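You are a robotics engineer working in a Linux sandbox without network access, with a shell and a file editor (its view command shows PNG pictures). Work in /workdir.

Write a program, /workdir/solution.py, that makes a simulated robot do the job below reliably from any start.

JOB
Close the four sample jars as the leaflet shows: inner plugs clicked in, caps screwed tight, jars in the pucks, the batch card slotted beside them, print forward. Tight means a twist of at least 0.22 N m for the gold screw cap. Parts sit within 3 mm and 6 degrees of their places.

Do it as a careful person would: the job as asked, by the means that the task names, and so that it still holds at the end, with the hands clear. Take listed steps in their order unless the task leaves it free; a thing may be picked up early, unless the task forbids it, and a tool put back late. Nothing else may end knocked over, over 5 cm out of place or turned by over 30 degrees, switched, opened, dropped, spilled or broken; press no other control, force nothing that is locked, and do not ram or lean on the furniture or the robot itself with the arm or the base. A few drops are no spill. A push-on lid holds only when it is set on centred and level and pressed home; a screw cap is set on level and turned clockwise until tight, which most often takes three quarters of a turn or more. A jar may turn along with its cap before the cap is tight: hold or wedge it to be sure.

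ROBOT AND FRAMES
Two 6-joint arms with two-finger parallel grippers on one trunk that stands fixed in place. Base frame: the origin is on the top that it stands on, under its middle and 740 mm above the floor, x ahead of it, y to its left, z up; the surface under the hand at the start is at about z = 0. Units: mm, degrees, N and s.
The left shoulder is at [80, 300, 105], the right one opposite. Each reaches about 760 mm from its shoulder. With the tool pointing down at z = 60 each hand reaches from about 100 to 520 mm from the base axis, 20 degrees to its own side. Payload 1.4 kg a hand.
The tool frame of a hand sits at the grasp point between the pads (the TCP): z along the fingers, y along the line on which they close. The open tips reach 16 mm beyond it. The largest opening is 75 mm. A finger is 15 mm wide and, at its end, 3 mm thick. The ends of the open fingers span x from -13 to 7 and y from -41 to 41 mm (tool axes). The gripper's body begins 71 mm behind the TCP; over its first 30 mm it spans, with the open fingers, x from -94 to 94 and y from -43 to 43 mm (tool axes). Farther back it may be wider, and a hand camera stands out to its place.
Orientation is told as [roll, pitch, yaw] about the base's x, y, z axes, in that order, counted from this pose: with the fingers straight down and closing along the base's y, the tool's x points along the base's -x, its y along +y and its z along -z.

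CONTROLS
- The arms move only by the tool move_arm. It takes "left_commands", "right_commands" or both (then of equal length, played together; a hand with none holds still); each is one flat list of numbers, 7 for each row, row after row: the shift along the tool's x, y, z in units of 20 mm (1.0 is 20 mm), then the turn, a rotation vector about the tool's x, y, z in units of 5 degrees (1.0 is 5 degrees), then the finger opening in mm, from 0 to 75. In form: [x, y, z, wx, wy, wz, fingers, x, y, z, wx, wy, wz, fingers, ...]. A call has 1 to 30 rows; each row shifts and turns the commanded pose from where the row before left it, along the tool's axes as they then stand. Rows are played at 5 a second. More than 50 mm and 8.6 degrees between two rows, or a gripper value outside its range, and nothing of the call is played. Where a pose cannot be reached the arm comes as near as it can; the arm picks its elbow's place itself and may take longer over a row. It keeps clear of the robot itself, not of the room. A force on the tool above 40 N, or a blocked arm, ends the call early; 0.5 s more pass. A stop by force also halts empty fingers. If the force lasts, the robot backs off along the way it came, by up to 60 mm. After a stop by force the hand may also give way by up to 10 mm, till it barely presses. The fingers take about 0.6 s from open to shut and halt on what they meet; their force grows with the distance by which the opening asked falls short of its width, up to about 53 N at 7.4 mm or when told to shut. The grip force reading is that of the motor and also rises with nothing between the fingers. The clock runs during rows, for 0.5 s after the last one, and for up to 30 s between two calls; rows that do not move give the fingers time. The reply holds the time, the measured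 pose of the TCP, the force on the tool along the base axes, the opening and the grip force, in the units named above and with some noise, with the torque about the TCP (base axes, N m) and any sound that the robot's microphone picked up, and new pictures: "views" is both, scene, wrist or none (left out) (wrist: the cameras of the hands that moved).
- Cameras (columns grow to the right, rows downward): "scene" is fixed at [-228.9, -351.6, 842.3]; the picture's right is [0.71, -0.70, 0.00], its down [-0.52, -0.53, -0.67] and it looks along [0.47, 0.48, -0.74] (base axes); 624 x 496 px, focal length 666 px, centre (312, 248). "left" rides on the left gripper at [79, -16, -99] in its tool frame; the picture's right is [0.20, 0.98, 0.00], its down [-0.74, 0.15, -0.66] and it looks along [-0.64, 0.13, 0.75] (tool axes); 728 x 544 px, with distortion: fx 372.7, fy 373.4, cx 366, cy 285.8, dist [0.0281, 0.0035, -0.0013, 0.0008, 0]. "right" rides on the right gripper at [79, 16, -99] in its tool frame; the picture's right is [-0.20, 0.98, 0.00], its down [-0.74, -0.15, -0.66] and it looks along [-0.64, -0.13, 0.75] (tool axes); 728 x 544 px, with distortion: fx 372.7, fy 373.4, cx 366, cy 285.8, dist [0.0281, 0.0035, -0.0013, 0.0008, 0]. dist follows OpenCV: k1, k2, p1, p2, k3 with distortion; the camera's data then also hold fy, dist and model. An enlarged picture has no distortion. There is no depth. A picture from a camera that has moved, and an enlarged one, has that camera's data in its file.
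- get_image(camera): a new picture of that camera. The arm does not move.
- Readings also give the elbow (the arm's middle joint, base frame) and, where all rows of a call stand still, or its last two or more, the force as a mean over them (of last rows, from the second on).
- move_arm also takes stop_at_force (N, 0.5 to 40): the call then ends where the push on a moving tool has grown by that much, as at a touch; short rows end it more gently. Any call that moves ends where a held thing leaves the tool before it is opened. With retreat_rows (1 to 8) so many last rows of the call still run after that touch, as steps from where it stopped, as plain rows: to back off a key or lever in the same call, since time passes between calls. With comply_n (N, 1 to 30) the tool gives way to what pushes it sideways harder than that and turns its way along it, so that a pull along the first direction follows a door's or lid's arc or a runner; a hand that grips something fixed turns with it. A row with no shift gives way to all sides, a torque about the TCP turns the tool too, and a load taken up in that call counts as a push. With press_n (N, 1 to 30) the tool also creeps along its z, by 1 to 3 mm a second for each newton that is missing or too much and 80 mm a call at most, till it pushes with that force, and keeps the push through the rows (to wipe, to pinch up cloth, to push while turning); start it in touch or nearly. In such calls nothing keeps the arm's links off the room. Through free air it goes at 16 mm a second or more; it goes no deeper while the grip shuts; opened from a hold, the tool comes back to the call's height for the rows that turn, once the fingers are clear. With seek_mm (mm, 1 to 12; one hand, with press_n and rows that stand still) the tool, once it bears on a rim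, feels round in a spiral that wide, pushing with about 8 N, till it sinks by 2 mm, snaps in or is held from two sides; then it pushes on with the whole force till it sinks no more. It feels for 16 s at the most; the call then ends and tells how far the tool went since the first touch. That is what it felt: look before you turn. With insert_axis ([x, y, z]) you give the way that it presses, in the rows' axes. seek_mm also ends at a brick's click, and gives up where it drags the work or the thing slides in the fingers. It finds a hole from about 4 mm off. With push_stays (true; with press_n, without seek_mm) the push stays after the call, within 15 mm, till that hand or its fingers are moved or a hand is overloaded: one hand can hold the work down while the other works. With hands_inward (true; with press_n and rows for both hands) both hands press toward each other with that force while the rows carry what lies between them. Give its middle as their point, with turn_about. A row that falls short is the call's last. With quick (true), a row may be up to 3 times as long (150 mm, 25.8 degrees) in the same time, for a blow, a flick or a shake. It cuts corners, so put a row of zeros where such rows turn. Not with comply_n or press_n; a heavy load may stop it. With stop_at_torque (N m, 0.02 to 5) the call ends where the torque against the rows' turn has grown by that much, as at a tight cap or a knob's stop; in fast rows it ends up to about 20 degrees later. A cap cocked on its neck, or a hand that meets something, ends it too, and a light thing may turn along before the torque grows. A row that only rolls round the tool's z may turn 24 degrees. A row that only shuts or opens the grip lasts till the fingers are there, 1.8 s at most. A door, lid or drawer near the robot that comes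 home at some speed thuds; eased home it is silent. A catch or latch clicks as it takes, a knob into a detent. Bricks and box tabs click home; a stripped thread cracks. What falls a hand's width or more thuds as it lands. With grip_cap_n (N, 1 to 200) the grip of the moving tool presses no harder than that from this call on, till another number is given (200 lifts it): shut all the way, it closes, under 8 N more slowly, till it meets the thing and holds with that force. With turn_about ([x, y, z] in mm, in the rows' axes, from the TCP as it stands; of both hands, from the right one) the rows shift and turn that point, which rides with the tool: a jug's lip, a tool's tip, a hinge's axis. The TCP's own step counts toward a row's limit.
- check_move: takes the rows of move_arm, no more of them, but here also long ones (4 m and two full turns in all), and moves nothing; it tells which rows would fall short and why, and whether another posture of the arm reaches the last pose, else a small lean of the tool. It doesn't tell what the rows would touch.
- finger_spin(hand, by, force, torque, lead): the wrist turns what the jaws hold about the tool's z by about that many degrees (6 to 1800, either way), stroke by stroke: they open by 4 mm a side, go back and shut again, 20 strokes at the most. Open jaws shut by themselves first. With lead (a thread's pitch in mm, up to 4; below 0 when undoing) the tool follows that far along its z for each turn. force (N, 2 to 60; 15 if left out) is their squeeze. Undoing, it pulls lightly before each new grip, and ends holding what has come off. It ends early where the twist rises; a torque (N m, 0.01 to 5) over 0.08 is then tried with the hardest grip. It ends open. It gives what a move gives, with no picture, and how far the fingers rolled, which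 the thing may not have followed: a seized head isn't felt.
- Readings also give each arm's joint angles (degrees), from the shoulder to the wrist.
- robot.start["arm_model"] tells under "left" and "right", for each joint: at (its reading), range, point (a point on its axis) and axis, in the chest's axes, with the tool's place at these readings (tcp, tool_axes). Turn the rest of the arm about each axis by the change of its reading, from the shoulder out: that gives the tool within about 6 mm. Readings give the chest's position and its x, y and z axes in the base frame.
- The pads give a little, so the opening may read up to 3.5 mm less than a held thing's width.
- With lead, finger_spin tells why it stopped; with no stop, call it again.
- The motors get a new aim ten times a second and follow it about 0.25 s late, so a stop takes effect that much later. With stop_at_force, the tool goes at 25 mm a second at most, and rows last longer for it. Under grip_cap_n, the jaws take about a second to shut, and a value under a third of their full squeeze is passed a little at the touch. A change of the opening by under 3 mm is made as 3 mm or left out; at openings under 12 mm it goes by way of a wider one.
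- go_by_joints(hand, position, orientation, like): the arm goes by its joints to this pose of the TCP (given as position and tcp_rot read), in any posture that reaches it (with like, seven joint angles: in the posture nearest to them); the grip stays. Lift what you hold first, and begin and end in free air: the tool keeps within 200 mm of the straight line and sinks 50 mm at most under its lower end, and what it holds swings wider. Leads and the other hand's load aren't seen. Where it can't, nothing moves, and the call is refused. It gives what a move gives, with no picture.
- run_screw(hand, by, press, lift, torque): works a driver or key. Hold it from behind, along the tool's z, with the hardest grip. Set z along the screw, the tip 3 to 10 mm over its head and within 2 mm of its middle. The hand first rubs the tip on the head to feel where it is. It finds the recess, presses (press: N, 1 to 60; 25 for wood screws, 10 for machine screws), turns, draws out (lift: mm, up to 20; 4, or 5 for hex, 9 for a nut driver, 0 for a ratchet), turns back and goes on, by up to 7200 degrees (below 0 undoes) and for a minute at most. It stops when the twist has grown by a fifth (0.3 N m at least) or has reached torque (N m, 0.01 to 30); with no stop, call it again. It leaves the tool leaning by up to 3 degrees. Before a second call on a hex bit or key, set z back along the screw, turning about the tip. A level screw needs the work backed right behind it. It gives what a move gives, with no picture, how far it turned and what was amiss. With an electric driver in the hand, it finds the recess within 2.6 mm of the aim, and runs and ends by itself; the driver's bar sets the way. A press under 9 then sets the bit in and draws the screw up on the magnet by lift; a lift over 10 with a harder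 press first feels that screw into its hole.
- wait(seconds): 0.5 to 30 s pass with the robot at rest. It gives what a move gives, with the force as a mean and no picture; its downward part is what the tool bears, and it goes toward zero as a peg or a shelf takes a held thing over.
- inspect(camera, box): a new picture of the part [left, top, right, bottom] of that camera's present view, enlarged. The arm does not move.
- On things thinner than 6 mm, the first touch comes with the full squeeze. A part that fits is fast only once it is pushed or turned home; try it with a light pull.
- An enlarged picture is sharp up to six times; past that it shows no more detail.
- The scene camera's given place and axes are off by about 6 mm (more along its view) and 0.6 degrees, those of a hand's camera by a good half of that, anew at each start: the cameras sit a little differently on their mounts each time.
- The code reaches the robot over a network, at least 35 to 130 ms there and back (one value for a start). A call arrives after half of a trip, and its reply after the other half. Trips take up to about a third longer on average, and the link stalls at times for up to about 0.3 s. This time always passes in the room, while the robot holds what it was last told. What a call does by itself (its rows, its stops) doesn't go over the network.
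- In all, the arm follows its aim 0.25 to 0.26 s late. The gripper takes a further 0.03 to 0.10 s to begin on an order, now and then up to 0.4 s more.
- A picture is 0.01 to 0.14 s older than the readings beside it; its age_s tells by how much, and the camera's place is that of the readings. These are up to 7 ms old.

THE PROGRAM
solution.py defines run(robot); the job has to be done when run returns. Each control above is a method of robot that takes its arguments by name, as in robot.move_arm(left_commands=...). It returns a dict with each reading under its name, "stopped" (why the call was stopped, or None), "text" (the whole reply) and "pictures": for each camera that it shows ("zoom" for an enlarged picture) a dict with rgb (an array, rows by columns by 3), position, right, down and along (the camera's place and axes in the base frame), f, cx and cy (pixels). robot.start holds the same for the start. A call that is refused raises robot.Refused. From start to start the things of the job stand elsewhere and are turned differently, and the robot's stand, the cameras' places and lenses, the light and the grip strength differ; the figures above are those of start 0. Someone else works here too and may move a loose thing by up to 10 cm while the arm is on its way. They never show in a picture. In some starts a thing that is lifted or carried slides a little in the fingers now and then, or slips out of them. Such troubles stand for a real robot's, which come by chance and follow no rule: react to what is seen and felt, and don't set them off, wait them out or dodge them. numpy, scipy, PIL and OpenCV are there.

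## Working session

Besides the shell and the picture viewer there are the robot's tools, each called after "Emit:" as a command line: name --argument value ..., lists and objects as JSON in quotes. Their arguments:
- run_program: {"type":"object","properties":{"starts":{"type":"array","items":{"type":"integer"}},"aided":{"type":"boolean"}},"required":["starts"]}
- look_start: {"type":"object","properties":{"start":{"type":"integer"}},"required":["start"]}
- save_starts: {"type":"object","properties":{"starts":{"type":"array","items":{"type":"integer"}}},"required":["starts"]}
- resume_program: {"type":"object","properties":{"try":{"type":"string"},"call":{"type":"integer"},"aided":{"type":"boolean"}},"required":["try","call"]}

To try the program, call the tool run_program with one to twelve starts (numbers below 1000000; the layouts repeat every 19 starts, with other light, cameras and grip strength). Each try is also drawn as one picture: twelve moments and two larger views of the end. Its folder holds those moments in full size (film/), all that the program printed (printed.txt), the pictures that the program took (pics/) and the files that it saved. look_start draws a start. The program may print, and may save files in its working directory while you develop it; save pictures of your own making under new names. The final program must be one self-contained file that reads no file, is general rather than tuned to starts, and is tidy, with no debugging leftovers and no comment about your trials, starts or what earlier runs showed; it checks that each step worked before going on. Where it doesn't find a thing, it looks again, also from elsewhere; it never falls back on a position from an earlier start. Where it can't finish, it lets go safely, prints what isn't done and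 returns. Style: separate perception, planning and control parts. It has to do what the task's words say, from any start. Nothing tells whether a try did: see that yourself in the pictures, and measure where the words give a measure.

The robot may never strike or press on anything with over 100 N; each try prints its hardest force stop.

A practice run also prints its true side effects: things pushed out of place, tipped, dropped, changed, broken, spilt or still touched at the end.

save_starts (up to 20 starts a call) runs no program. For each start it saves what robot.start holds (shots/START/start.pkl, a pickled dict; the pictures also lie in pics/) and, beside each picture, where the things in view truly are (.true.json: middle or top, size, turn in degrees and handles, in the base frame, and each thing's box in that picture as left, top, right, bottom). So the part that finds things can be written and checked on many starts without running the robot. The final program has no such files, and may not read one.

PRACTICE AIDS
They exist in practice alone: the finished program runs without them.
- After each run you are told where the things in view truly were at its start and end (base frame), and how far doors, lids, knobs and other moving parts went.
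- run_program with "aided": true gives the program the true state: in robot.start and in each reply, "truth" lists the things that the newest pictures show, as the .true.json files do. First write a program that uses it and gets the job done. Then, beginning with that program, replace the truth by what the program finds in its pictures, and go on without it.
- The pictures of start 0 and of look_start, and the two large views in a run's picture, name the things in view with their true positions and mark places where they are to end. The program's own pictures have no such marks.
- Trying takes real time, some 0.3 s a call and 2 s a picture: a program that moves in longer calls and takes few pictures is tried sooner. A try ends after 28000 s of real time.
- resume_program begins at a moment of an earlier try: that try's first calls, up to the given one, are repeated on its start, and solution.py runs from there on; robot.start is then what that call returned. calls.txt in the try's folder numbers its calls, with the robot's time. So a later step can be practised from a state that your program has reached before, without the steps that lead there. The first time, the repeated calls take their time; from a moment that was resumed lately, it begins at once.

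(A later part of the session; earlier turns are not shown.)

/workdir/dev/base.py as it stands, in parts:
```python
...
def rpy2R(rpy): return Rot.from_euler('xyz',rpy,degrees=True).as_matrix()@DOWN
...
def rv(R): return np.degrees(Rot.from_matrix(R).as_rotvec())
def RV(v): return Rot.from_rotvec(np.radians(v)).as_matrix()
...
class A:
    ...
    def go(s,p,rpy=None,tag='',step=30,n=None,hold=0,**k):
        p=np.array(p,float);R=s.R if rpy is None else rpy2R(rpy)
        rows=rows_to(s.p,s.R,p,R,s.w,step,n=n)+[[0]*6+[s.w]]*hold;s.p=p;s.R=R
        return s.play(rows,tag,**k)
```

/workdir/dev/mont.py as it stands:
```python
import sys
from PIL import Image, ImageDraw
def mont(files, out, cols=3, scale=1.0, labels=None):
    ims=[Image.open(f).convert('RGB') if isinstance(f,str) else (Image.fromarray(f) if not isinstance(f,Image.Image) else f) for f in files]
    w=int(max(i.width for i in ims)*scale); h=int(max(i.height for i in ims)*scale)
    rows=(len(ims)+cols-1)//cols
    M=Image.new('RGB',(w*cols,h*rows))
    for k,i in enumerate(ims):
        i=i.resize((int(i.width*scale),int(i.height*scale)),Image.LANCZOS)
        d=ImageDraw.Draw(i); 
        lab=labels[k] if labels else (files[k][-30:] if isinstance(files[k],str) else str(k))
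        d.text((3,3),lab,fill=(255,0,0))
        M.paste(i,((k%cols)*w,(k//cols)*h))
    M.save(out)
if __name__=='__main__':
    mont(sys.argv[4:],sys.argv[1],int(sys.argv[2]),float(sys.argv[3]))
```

View /workdir/v/a.png

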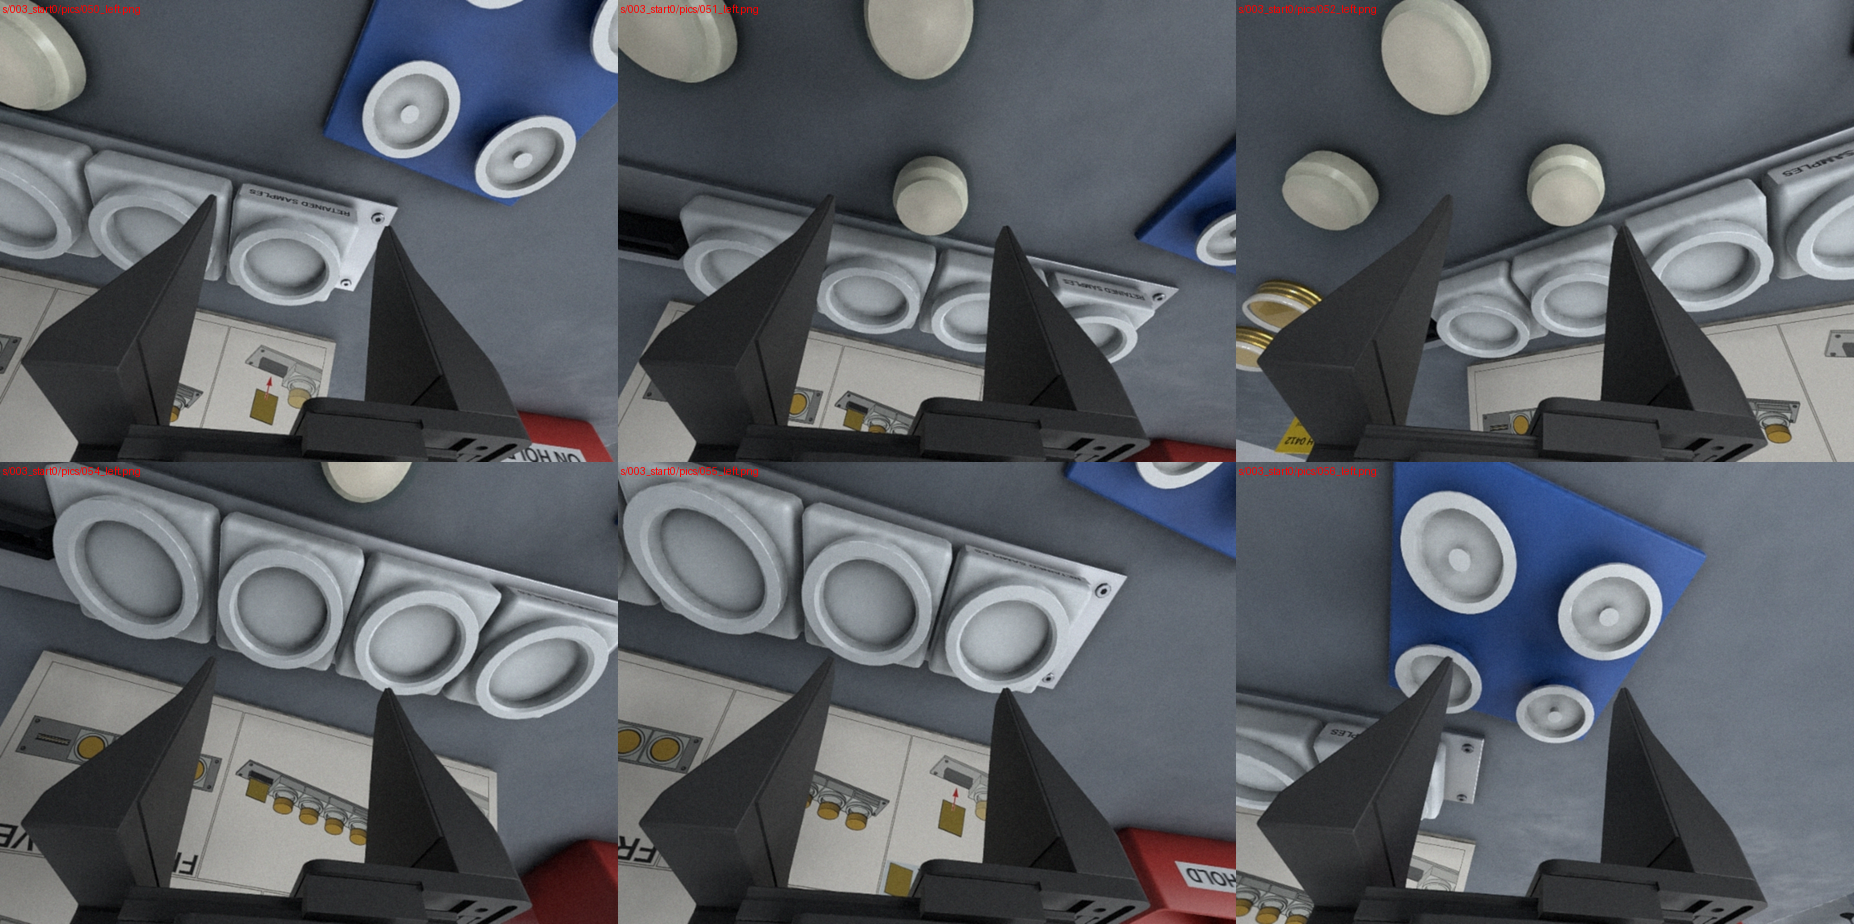

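View /workdir/runs/003_start0/film.png

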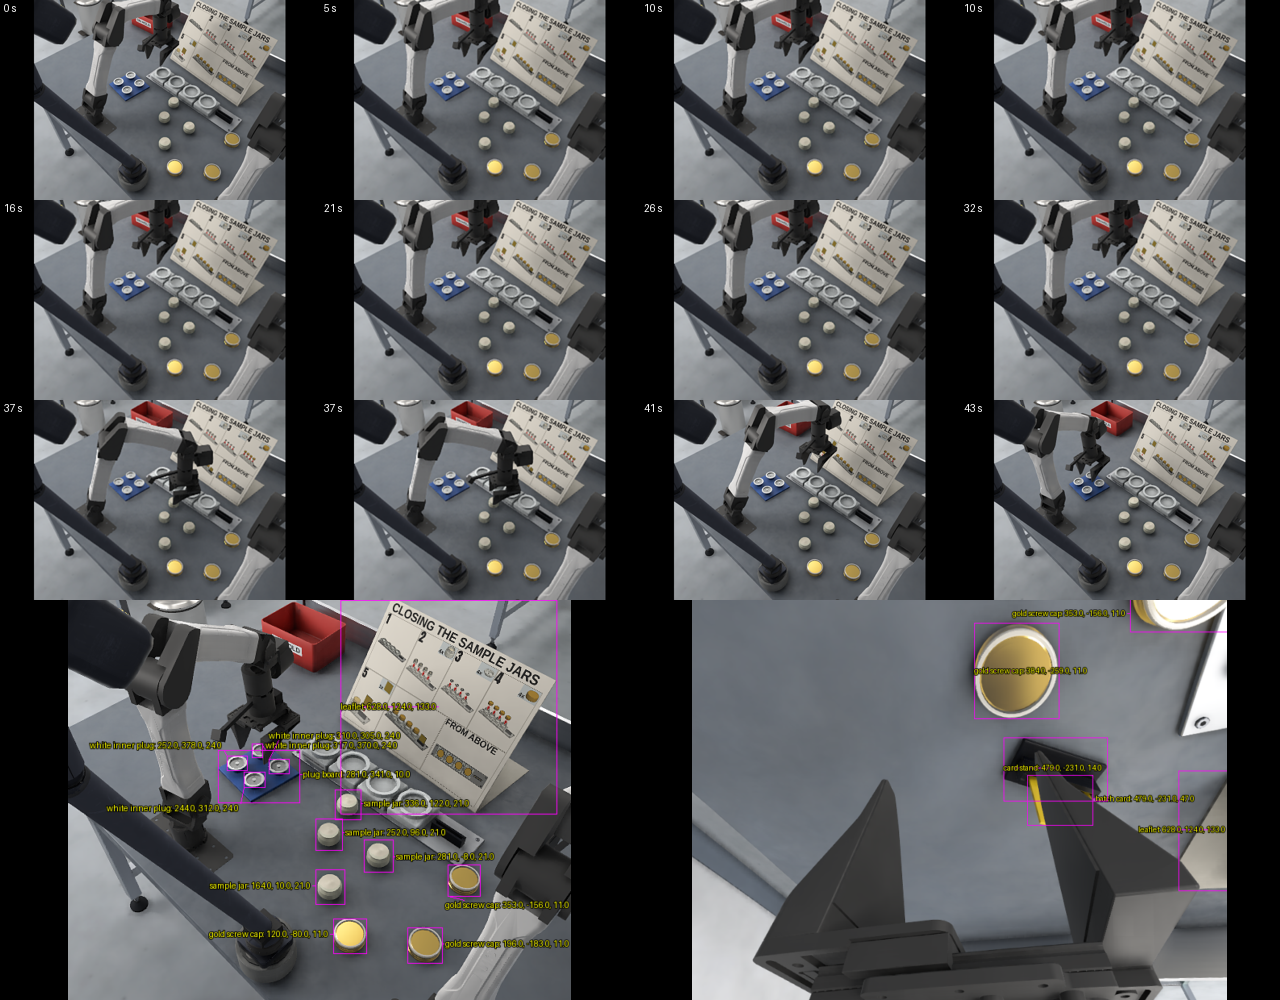

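```bash
cd /workdir; cat > dev/kin0.py <<'E'
import sys; sys.path.insert(0,'dev')
from base import *
class Kin:
    def __init__(s,start,h):
        m=start['arm_model'][h]; k=[0,1,3,4,5,6]
        C=np.array(start['chest axes']).T; c=np.array(start['chest position'])
        s.q0=np.array(m['at'])[k]; s.lim=np.array(m['range'])[k]
        s.pt=np.array(m['point'])[k]@C.T+c; s.ax=np.array(m['axis'])[k]@C.T; s.ax/=np.linalg.norm(s.ax,axis=1)[:,None]
        s.p0=C@np.array(m['tcp'])+c; s.R0=Rot.from_matrix(C@np.array(m['tool_axes']).T).as_matrix()
    def fk(s,q,jac=False):
        R=np.eye(3);t=np.zeros(3);A=[];P=[]
        for a,p,d in zip(s.ax,s.pt,np.asarray(q)-s.q0):
            A.append(R@a);P.append(R@p+t)
            r=RV(a*d); t=t+R@(p-r@p); R=R@r
        p=R@s.p0+t
        if jac:
            A=np.array(A);P=np.array(P)
            return p,R@s.R0,np.vstack([np.cross(A,p-P).T*np.pi/180,A.T]),P
        return p,R@s.R0
    def ik(s,p,R,q=None):
        q=s.q0.copy() if q is None else q.copy()
        for i in range(60):
            pp,RR,J,_=s.fk(q,True); e=np.r_[p-pp,rv(R@RR.T)*3];J[3:]*=3
            if np.linalg.norm(e)<.05: break
            dq=np.linalg.solve(J.T@J+.05*np.eye(6),J.T@e); dq*=min(1,20/np.abs(dq).max())
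            q=np.clip(q+dq,s.lim[:,0],s.lim[:,1])
        return q,np.linalg.norm(e)
if __name__=='__main__':
    st=pickle.load(open('shots/0/start.pkl','rb')); log=pickle.load(open('runs/003_start0/log.pkl','rb'))
    K=Kin(st,'left')
    for tag,h,p,R,L in log[-8:]:
        q=np.array(L['left_joint angles'])[[0,1,3,4,5,6]]
        pp,RR=K.fk(q); print(tag,np.round(pp-L['left_position'],1),np.round(rv(RR@rpy2R(L['left_tcp_rot']).T),2))
    for pitch in (0,-5,-10,-20,-45,-80):
      print('pitch',pitch)
      for z in (20,40,60,80,100,120,140,160,200):
        ok=[r for r in range(40,800,10) if K.ik(np.array([60+r,300,z]),rpy2R([0,pitch,0]))[1]<.2]
        print('  z',z,ok[:1],ok[-1:],len(ok))
E
time python3 dev/kin0.py
```

```text
step2-1 [ 0.3  0.1 -0.2] [-0.01 -0.09  0.11]
step2-1 [-0.4  0.2 -0.3] [0.   0.11 0.11]
b [0.4 0.3 0.1] [ 0.01 -0.08  0.11]
c [0.1 0.  0.2] [-0.05 -0.01  0.  ]
d [-0.3 -0.   0.3] [ 0.03 -0.02 -0.09]
e [-0.2  0.2 -0. ] [-0.02  0.05  0.01]
f [ 0.2  0.1 -0.1] [-0.01 -0.05  0.01]
g [-0.1 -0.1 -0.1] [-0.    0.03  0.01]
pitch 0
  z 20 [40] [460] 43
  z 40 [40] [450] 42
  z 60 [40] [440] 41
  z 80 [40] [420] 39
  z 100 [40] [410] 38
  z 120 [60] [390] 34
  z 140 [90] [360] 28
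  z 160 [130] [320] 20
  z 200 [] [] 0
pitch -5
  z 20 [40] [480] 45
  z 40 [40] [480] 45
  z 60 [40] [470] 44
  z 80 [40] [450] 42
  z 100 [40] [440] 41
  z 120 [60] [420] 37
  z 140 [80] [400] 33
  z 160 [110] [370] 27
  z 200 [] [] 0
pitch -10
  z 20 [40] [500] 47
  z 40 [40] [500] 47
  z 60 [40] [490] 46
  z 80 [40] [480] 45
  z 100 [40] [470] 44
  z 120 [50] [450] 41
  z 140 [70] [440] 38
  z 160 [90] [410] 33
  z 200 [160] [340] 19
pitch -20
  z 20 [40] [550] 52
  z 40 [40] [540] 51
  z 60 [40] [530] 50
  z 80 [40] [520] 49
  z 100 [40] [520] 49
  z 120 [50] [500] 46
  z 140 [60] [490] 44
  z 160 [70] [480] 42
  z 200 [110] [440] 34
pitch -45
  z 20 [130] [660] 54
  z 40 [120] [650] 54
  z 60 [100] [650] 56
  z 80 [90] [640] 56
  z 100 [70] [630] 57
  z 120 [40] [620] 59
  z 140 [40] [610] 58
  z 160 [40] [600] 57
  z 200 [50] [580] 54
pitch -80
  z 20 [360] [760] 41
  z 40 [340] [760] 43
  z 60 [330] [760] 44
  z 80 [310] [760] 46
  z 100 [280] [750] 48
  z 120 [230] [750] 53
  z 140 [220] [750] 54
  z 160 [210] [740] 54
  z 200 [180] [730] 56
real	0m26.590s
user	0m26.603s
sys	0m0.088s
```

```bash
cd /workdir; cat > dev/e2.py <<'E'
def run(robot):
    log=[]
    L=A(robot,'left',log)
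    L.R=rpy2R([0,0,0]) @ RV(rv(rpy2R([0,0,0]).T@L.R))
    def zoom(P,half=60):
        pic=L.last['pictures']['left']
        d=np.array(P)-pic['position']; z=d@pic['along']
        u=pic['cx']+pic['f']*(d@pic['right'])/z; v=pic['cy']+pic['f']*(d@pic['down'])/z
        h=half*pic['f']/z
        box=[int(max(0,u-h*1.33)),int(max(0,v-h)),int(min(728,u+h*1.33)),int(min(544,v+h))]
        r=robot.inspect(camera='left',box=box); log.append(('zoom','left',L.p.copy(),L.R.copy(),dict(L.last,pictures=r['pictures'])))
    def v(p,rpy,tag): L.go(p,rpy,tag,views='wrist',hold=2)
    v([280,540,110],[0,0,20],'board0')
    v([320,480,90],[0,0,0],'board1'); zoom([305,435,24],45)
    v([320,440,70],[0,0,0],'board2')
    v([350,430,110],[0,0,-20],'both')
    v([380,400,110],[0,0,30],'both2')
    v([420,370,110],[0,0,0],'r0')
    v([430,300,100],[0,0,0],'r1'); zoom([430,300,30],55)
    v([430,300,100],[0,0,60],'r2')
    v([430,300,100],[0,0,-60],'r3')
    v([430,220,100],[0,0,0],'r4')
    v([430,140,100],[0,-10,0],'r5')
    v([450,60,100],[0,-15,-10],'r6'); zoom([450,70,25],55)
    v([400,60,100],[0,-15,-70],'r7')
    v([330,140,130],[0,0,0],'j0')
    v([300,241,80],[0,0,0],'j1'); zoom([292,241,20],45)
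    v([292,241,45],[0,0,0],'j2'); zoom([292,241,20],45)
    v([292,241,110],[0,0,0],'j3')
    v([300,241,90],[0,-35,0],'j4'); zoom([316,138,20],45)
    v([330,241,90],[0,-40,0],'j5'); zoom([430,241,20],55)
    v([300,241,110],[0,0,0],'j6')
    v([230,90,90],[0,0,-40],'c0');zoom([222,88,10],45)
    v([350,0,100],[0,-20,-40],'c1');zoom([352,-3,10],45)
    v([330,200,200],[0,-12,0],'hi')
    v([300,250,150],[0,20,0],'hi2')
    pickle.dump(log,open('log.pkl','wb'))
E
cat dev/base.py dev/e2.py > solution.py
```

```text
(no output)
```

Emit:
run_program --starts '[14]' --aided true

```text
start 14: the program ran to its end; ended at 50 s after 33 calls; force stops 0; side effects: none; picture: runs/004_start14/film.png
truly, at the start (base frame, mm): sample jar middle [234.0, 332.0, 21.0], turned 86.0 degrees; sample jar middle [292.0, 241.0, 21.0], turned 4.0 degrees; sample jar middle [178.0, 173.0, 21.0], turned -93.0 degrees; sample jar middle [316.0, 138.0, 21.0], turned -163.0 degrees; batch card middle [514.0, -51.0, 47.0], turned -92.0 degrees; white inner plug middle [268.0, 521.0, 24.0], turned -112.0 degrees; gold screw cap middle [222.0, 88.0, 11.0], turned -110.0 degrees; white inner plug middle [244.0, 460.0, 24.0], turned -112.0 degrees; gold screw cap middle [116.0, 77.0, 11.0], turned -99.0 degrees; white inner plug middle [329.0, 496.0, 24.0], turned -112.0 degrees; gold screw cap middle [352.0, -3.0, 11.0], turned 85.0 degrees; white inner plug middle [305.0, 435.0, 24.0], turned -112.0 degrees; gold screw cap middle [216.0, -100.0, 11.0], turned 150.0 degrees; plug board middle [286.0, 478.0, 10.0], turned -112.0 degrees; card stand middle [514.0, -51.0, 14.0], turned -92.0 degrees
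truly, at the end (base frame, mm): sample jar middle [234.0, 332.0, 21.0], turned 86.0 degrees; sample jar middle [292.0, 241.0, 21.0], turned 4.0 degrees; sample jar middle [178.0, 173.0, 21.0], turned -93.0 degrees; sample jar middle [316.0, 138.0, 21.0], turned -163.0 degrees; batch card middle [514.0, -51.0, 47.0], turned -92.0 degrees; gold screw cap middle [222.0, 88.0, 11.0], turned -110.0 degrees; white inner plug middle [244.0, 460.0, 24.0], turned -112.0 degrees; gold screw cap middle [116.0, 77.0, 11.0], turned -99.0 degrees; white inner plug middle [329.0, 496.0, 24.0], turned -112.0 degrees; gold screw cap middle [352.0, -3.0, 11.0], turned 85.0 degrees; white inner plug middle [305.0, 435.0, 24.0], turned -112.0 degrees; gold screw cap middle [216.0, -100.0, 11.0], turned 150.0 degrees; card stand middle [514.0, -51.0, 14.0], turned -92.0 degrees; plug board middle [286.0, 478.0, 10.0], turned -112.0 degrees; leaflet middle [642.0, 298.0, 133.0], turned -94.0 degrees
r6 t 26.0 pos [448.8, 61.1, 99.6] rot [-0.2, -15.2, -9.6] err [-1.2  1.1 -0.4] [-0.2 -0.2  0.3] F [-0.8, 0.8, -1.0] T [-0.02, -0.05, 0.0] w 75.0 0.0 q [31.6, 39.3, 0.0, 56.7, 69.9, 95.5, 21.2] 
r7 t 28.8 pos [400.0, 61.4, 97.6] rot [0.2, -14.7, -69.7] err [ 0.   1.4 -2.4] [ 0.3 -0.1  0.4] F [0.4, -0.5, -0.8] T [0.07, -0.03, -0.01] w 75.0 0.0 q [35.2, 28.9, 0.0, 73.6, 65.3, 81.9, -33.6] 
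j0 t 32.0 pos [330.5, 137.4, 127.5] rot [0.0, 0.1, -0.3] err [ 0.5 -2.6 -2.5] [ 0.   0.1 -0.3] F [1.5, -1.1, 1.1] T [0.01, -0.03, 0.03] w 75.0 0.0 q [27.4, 18.3, 0.0, 82.8, 79.1, 90.0, 27.1] 
j1 t 33.8 pos [301.5, 240.8, 79.8] rot [0.3, 0.2, 0.0] err [ 1.5 -0.2 -0.2] [ 0.3  0.2 -0. ] F [0.2, 0.3, -0.1] T [-0.02, 0.01, 0.0] w 75.0 0.0 q [11.8, 5.4, 0.0, 109.3, 65.6, 90.3, 11.9] 
j2 t 35.2 pos [294.0, 241.7, 46.0] rot [0.2, -0.3, 0.1] err [2.  0.7 1. ] [ 0.2 -0.3  0.1] F [2.5, 0.2, 0.1] T [0.0, 0.0, 0.04] w 75.0 0.0 q [12.0, 5.2, 0.0, 117.3, 57.2, 90.3, 12.0] 
j3 t 36.8 pos [291.0, 242.5, 108.8] rot [0.3, 0.3, 0.0] err [-1.   1.5 -1.2] [ 0.3  0.3 -0. ] F [-0.4, 1.0, -0.3] T [-0.01, -0.04, -0.01] w 75.0 0.0 q [12.0, 2.3, 0.0, 106.0, 72.1, 90.3, 12.0] 
j4 t 38.8 pos [300.2, 241.0, 90.6] rot [0.1, -34.8, -0.1] err [0.2 0.  0.6] [ 0.1  0.2 -0. ] F [0.5, 0.4, 0.2] T [-0.01, 0.01, -0.04] w 75.0 0.1 q [18.0, -27.2, 0.0, 136.9, 36.9, 100.2, 14.9] 
j5 t 40.0 pos [330.6, 240.6, 90.5] rot [-0.1, -40.0, 0.0] err [ 0.6 -0.4  0.5] [-0.1  0.  -0.1] F [-0.2, 0.0, 0.3] T [0.03, -0.02, 0.02] w 75.0 0.1 q [16.6, -24.4, 0.0, 137.7, 27.9, 100.5, 12.9] 
j6 t 42.3 pos [298.7, 241.8, 109.8] rot [0.2, 0.0, -0.2] err [-1.3  0.8 -0.2] [ 0.2 -0.  -0.2] F [-1.3, -0.2, -0.1] T [0.03, 0.01, 0.02] w 75.0 0.1 q [11.8, 3.8, 0.0, 104.2, 72.1, 90.2, 11.6] 
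c0 t 44.5 pos [229.4, 91.7, 91.6] rot [-0.1, 0.2, -39.9] err [-0.6  1.7  1.6] [0.1 0.2 0.1] F [-0.8, 1.0, -0.8] T [0.04, 0.02, 0.0] w 75.0 0.1 q [49.3, 9.3, 0.0, 102.3, 68.7, 89.9, 9.3] 
c1 t 46.7 pos [347.8, 0.2, 100.8] rot [-0.1, -19.9, -39.8] err [-2.2  0.2  0.8] [-0.   0.1  0.2] F [-1.2, 0.8, 0.2] T [0.0, -0.01, 0.03] w 75.0 0.0 q [46.3, 23.0, 0.0, 82.2, 55.0, 92.1, 6.2] 
hi t 49.3 pos [330.6, 197.7, 198.4] rot [0.1, -11.7, -0.3] err [ 0.6 -2.3 -1.6] [ 0.1  0.3 -0.3] F [0.4, -0.2, 0.8] T [0.02, -0.02, 0.01] w 75.0 0.0 q [20.1, 5.0, 0.0, 81.5, 82.5, 94.0, 19.4] 
hi2 t 50.3 pos [321.6, 214.3, 184.9] rot [0.0, -3.1, 0.0] err [ 21.6 -35.7  34.9] [  0.  -23.1   0. ] F [-1.1, 0.6, 0.5] T [0.06, 0.02, 0.01] w 75.0 0.2 q [16.1, 8.8, 0.0, 80.9, 87.4, 90.9, 16.1]
```

```bash
cd /workdir; python3 dev/mont.py v/a.png 3 0.85 $(ls runs/004_start14/pics/*_zoom.png | head -9); ls runs/004_start14/pics/*.png | wc -l
```

```text
36
```

View /workdir/v/a.png

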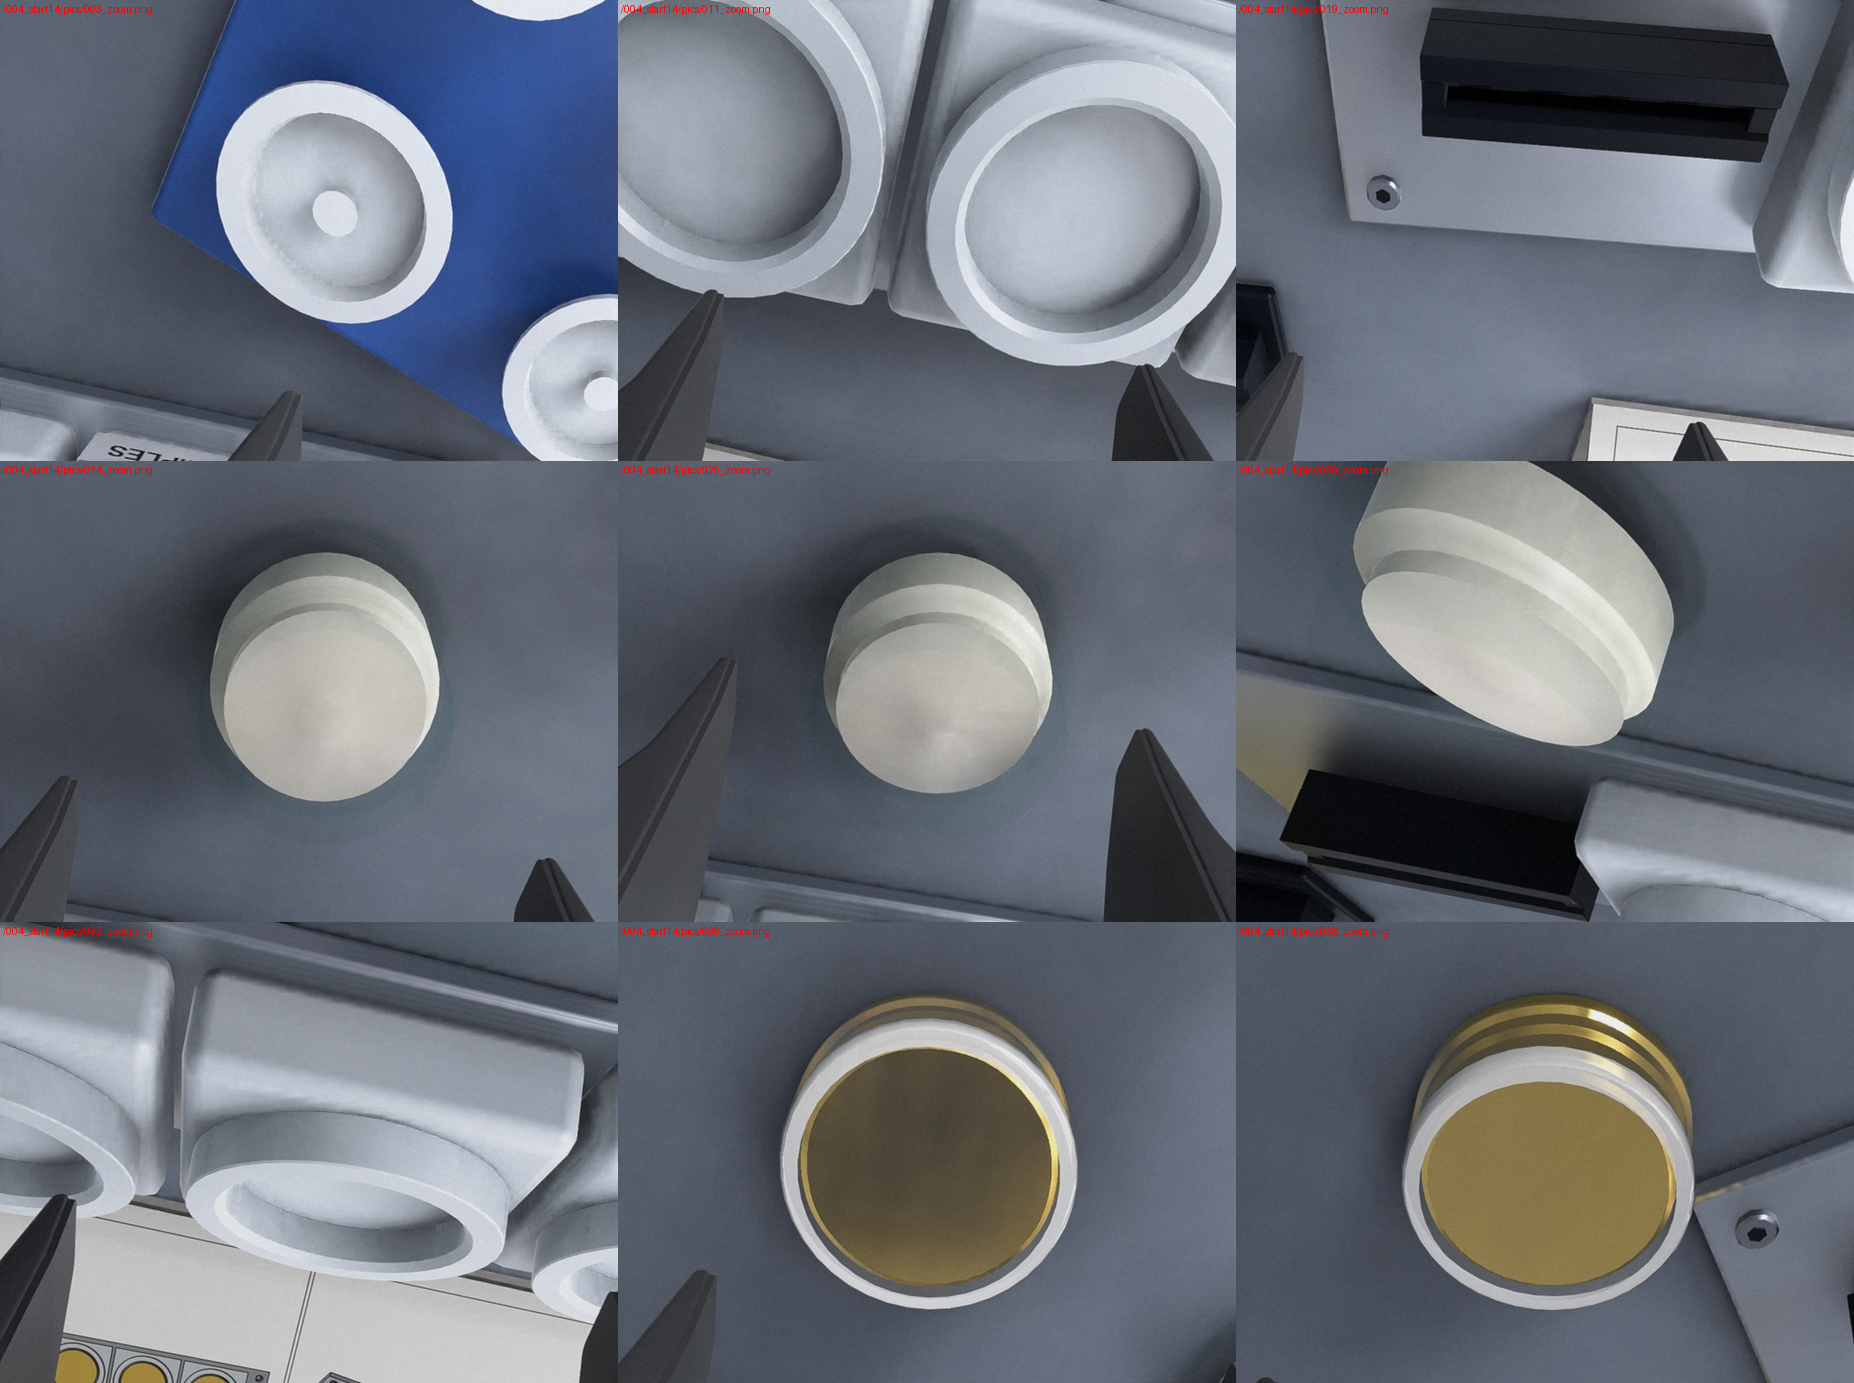

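```bash
cd /workdir; cat > dev/meas.py <<'E'
import sys; sys.path.insert(0,'dev')
from base import *
import json,glob
from PIL import Image
from scipy.ndimage import map_coordinates
class Cam:
    def __init__(s,pic):
        s.rgb=pic['rgb']; s.p=np.array(pic['position'],float)
        s.R=Rot.from_matrix(np.array([pic['right'],pic['down'],pic['along']]).T).as_matrix()
        s.f=np.array([pic['f'],pic.get('fy',pic['f'])]); s.c=np.array([pic['cx'],pic['cy']]); s.dist=np.array(pic.get('dist',[0]*5),float)
        s.img=cv2.GaussianBlur(s.rgb.astype(np.float32),(0,0),0.8); s.gray=s.img.mean(2)
    def proj(s,P,p=None,R=None):
        p=s.p if p is None else p; R=s.R if R is None else R
        d=(P-p)@R; x=d[...,0]/d[...,2]; y=d[...,1]/d[...,2]
        k1,k2,p1,p2,_=s.dist; r2=x*x+y*y; g=1+k1*r2+k2*r2*r2
        return np.stack([x*g+2*p1*x*y+p2*(r2+2*x*x),y*g+p1*(r2+2*y*y)+2*p2*x*y],-1)*s.f+s.c-0.5
    def ray(s,uv):
        uv=np.atleast_2d(np.array(uv,float))+0.5
        K=np.array([[s.f[0],0,s.c[0]],[0,s.f[1],s.c[1]],[0,0,1]])
        n=cv2.undistortPoints(uv[:,None],K,s.dist)[:,0]
        return np.c_[n,np.ones(len(n))]@s.R.T
    def back(s,uv,z):
        r=s.ray(uv); return s.p+r*((z-s.p[2])/r[:,2])[:,None]
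def load(f):
    d=json.load(open(f[:-4]+'.json')); d['rgb']=np.array(Image.open(f).convert('RGB')); return Cam(d)
def circ(c,r,n=72):
    a=np.arange(n)*2*np.pi/n
    return np.array(c)+r*np.c_[np.cos(a),np.sin(a),0*a]
def draw(cam,curves,p=None,R=None,k=1):
    im=cv2.resize(cam.rgb,None,fx=k,fy=k,interpolation=cv2.INTER_CUBIC)
    for c in curves:
        for u,v in (cam.proj(c,p,R)+.5)*k-.5:
            if abs(u)<1e4 and abs(v)<1e4: cv2.circle(im,(int(u*16),int(v*16)),10,(255,0,0),-1,cv2.LINE_AA,4)
    return im
def ortho(cam,c,half,z,res,p=None,R=None):
    g=np.arange(-half,half,res); X,Y=np.meshgrid(g,g,indexing='ij')
    P=np.stack([c[0]-X,c[1]-Y,0*X+z],-1); uv=cam.proj(P,p,R).astype(np.float32)
    return cv2.remap(cam.rgb,uv[...,0],uv[...,1],cv2.INTER_LINEAR)
E
python3 - <<'E'
import sys; sys.path.insert(0,'dev')
from meas import *
D='runs/002_start14/pics/'
c=load(D+'006_zoom.png')
print(c.back([[236,128],[403,232],[137,125],[336,128]],40))
c=load(D+'007_zoom.png')
print(c.back([[163,114],[62,114],[264,114]],40))
print(c.back([[283,191],[253,211],[445,297],[419,322]],28))
print(c.back([[550,314],[512,310],[394,425]],5))
c=load(D+'009_zoom.png')
print(c.back([[172,192],[367,135],[236,327],[436,265]],27))
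E
```

```text
[[430.48434271 410.60928712  40.        ]
 [432.99031397 329.32360966  40.        ]
 [406.57726774 437.79504605  40.        ]
 [455.76716028 384.33325452  40.        ]]
[[428.07893183 157.29703291  40.        ]
 [402.62159358 183.75459014  40.        ]
 [453.53629955 130.83944505  40.        ]]
[[438.24683726 108.4537879   28.        ]
 [423.29066886 110.41120005  28.        ]
 [438.8202155   37.53601717  28.        ]
 [423.45728419  37.5048212   28.        ]]
[[476.09498871  13.90183301   5.        ]
 [468.16540659  24.76870824   5.        ]
 [397.56898237  24.85447817   5.        ]]
[[278.36155601 515.5315707   27.        ]
 [339.48401495 490.6214354   27.        ]
 [253.57961483 454.06835026  27.        ]
 [314.92429411 429.65380716  27.        ]]
```

```bash
cd /workdir; cat > dev/ba.py <<'E'
import sys; sys.path.insert(0,'dev')
from meas import *
from scipy.optimize import least_squares
log=pickle.load(open('runs/004_start14/log.pkl','rb'))
views=[(t,Cam(list(L['pictures'].values())[0]),L) for t,h,p,R,L in log]
names=[v[0] for v in views]
G=dict(rx=420.,ry=289.,ryaw=-1.,pitch=84.,rz=40.,ro=36.7,ri=30.,rc=28.,zc=38.,po=22.,pi=16.5,pk=4.,zk=27.,ctop=19.,cz=33.,co=27.5,ci=24.5,capz=21.)
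plugs=np.array([[268,521],[244,460],[329,496],[305,435.]]); jars=np.array([[234,332],[292,241],[178,173],[316,138.]]); caps=np.array([[222,88],[116,77],[352,-3],[216,-100.]])
def model(G):
    out=[]
    a=np.radians(G['ryaw']); u=np.array([-np.sin(a),np.cos(a)])
    for k in range(4):
        c=np.array([G['rx'],G['ry']])+(k-1.5)*G['pitch']*u
        out+=[(circ([*c,G['rz']],G['ro']),-1,'ro'),(circ([*c,G['rz']],G['ri']),0,'ri')]
    for c in plugs: out+=[(circ([*c,27],G['po']),-1,'po'),(circ([*c,27],G['pi']),1,'pi')]
    for c in jars: out+=[(circ([*c,G['cz']],G['ctop']),0,'ct')]
    for c in caps: out+=[(circ([*c,G['capz']],G['ci']),0,'ci')]
    return out
if __name__=='__main__':
    from mont import mont
    sel=['both','r1','r2','r5','j0','j5']
    mont([draw(views[names.index(n)][1],[m[0] for m in model(G)]) for n in sel],'v/a.png',3,0.85,sel)
E
python3 dev/ba.py
```

```text
(no output)
```

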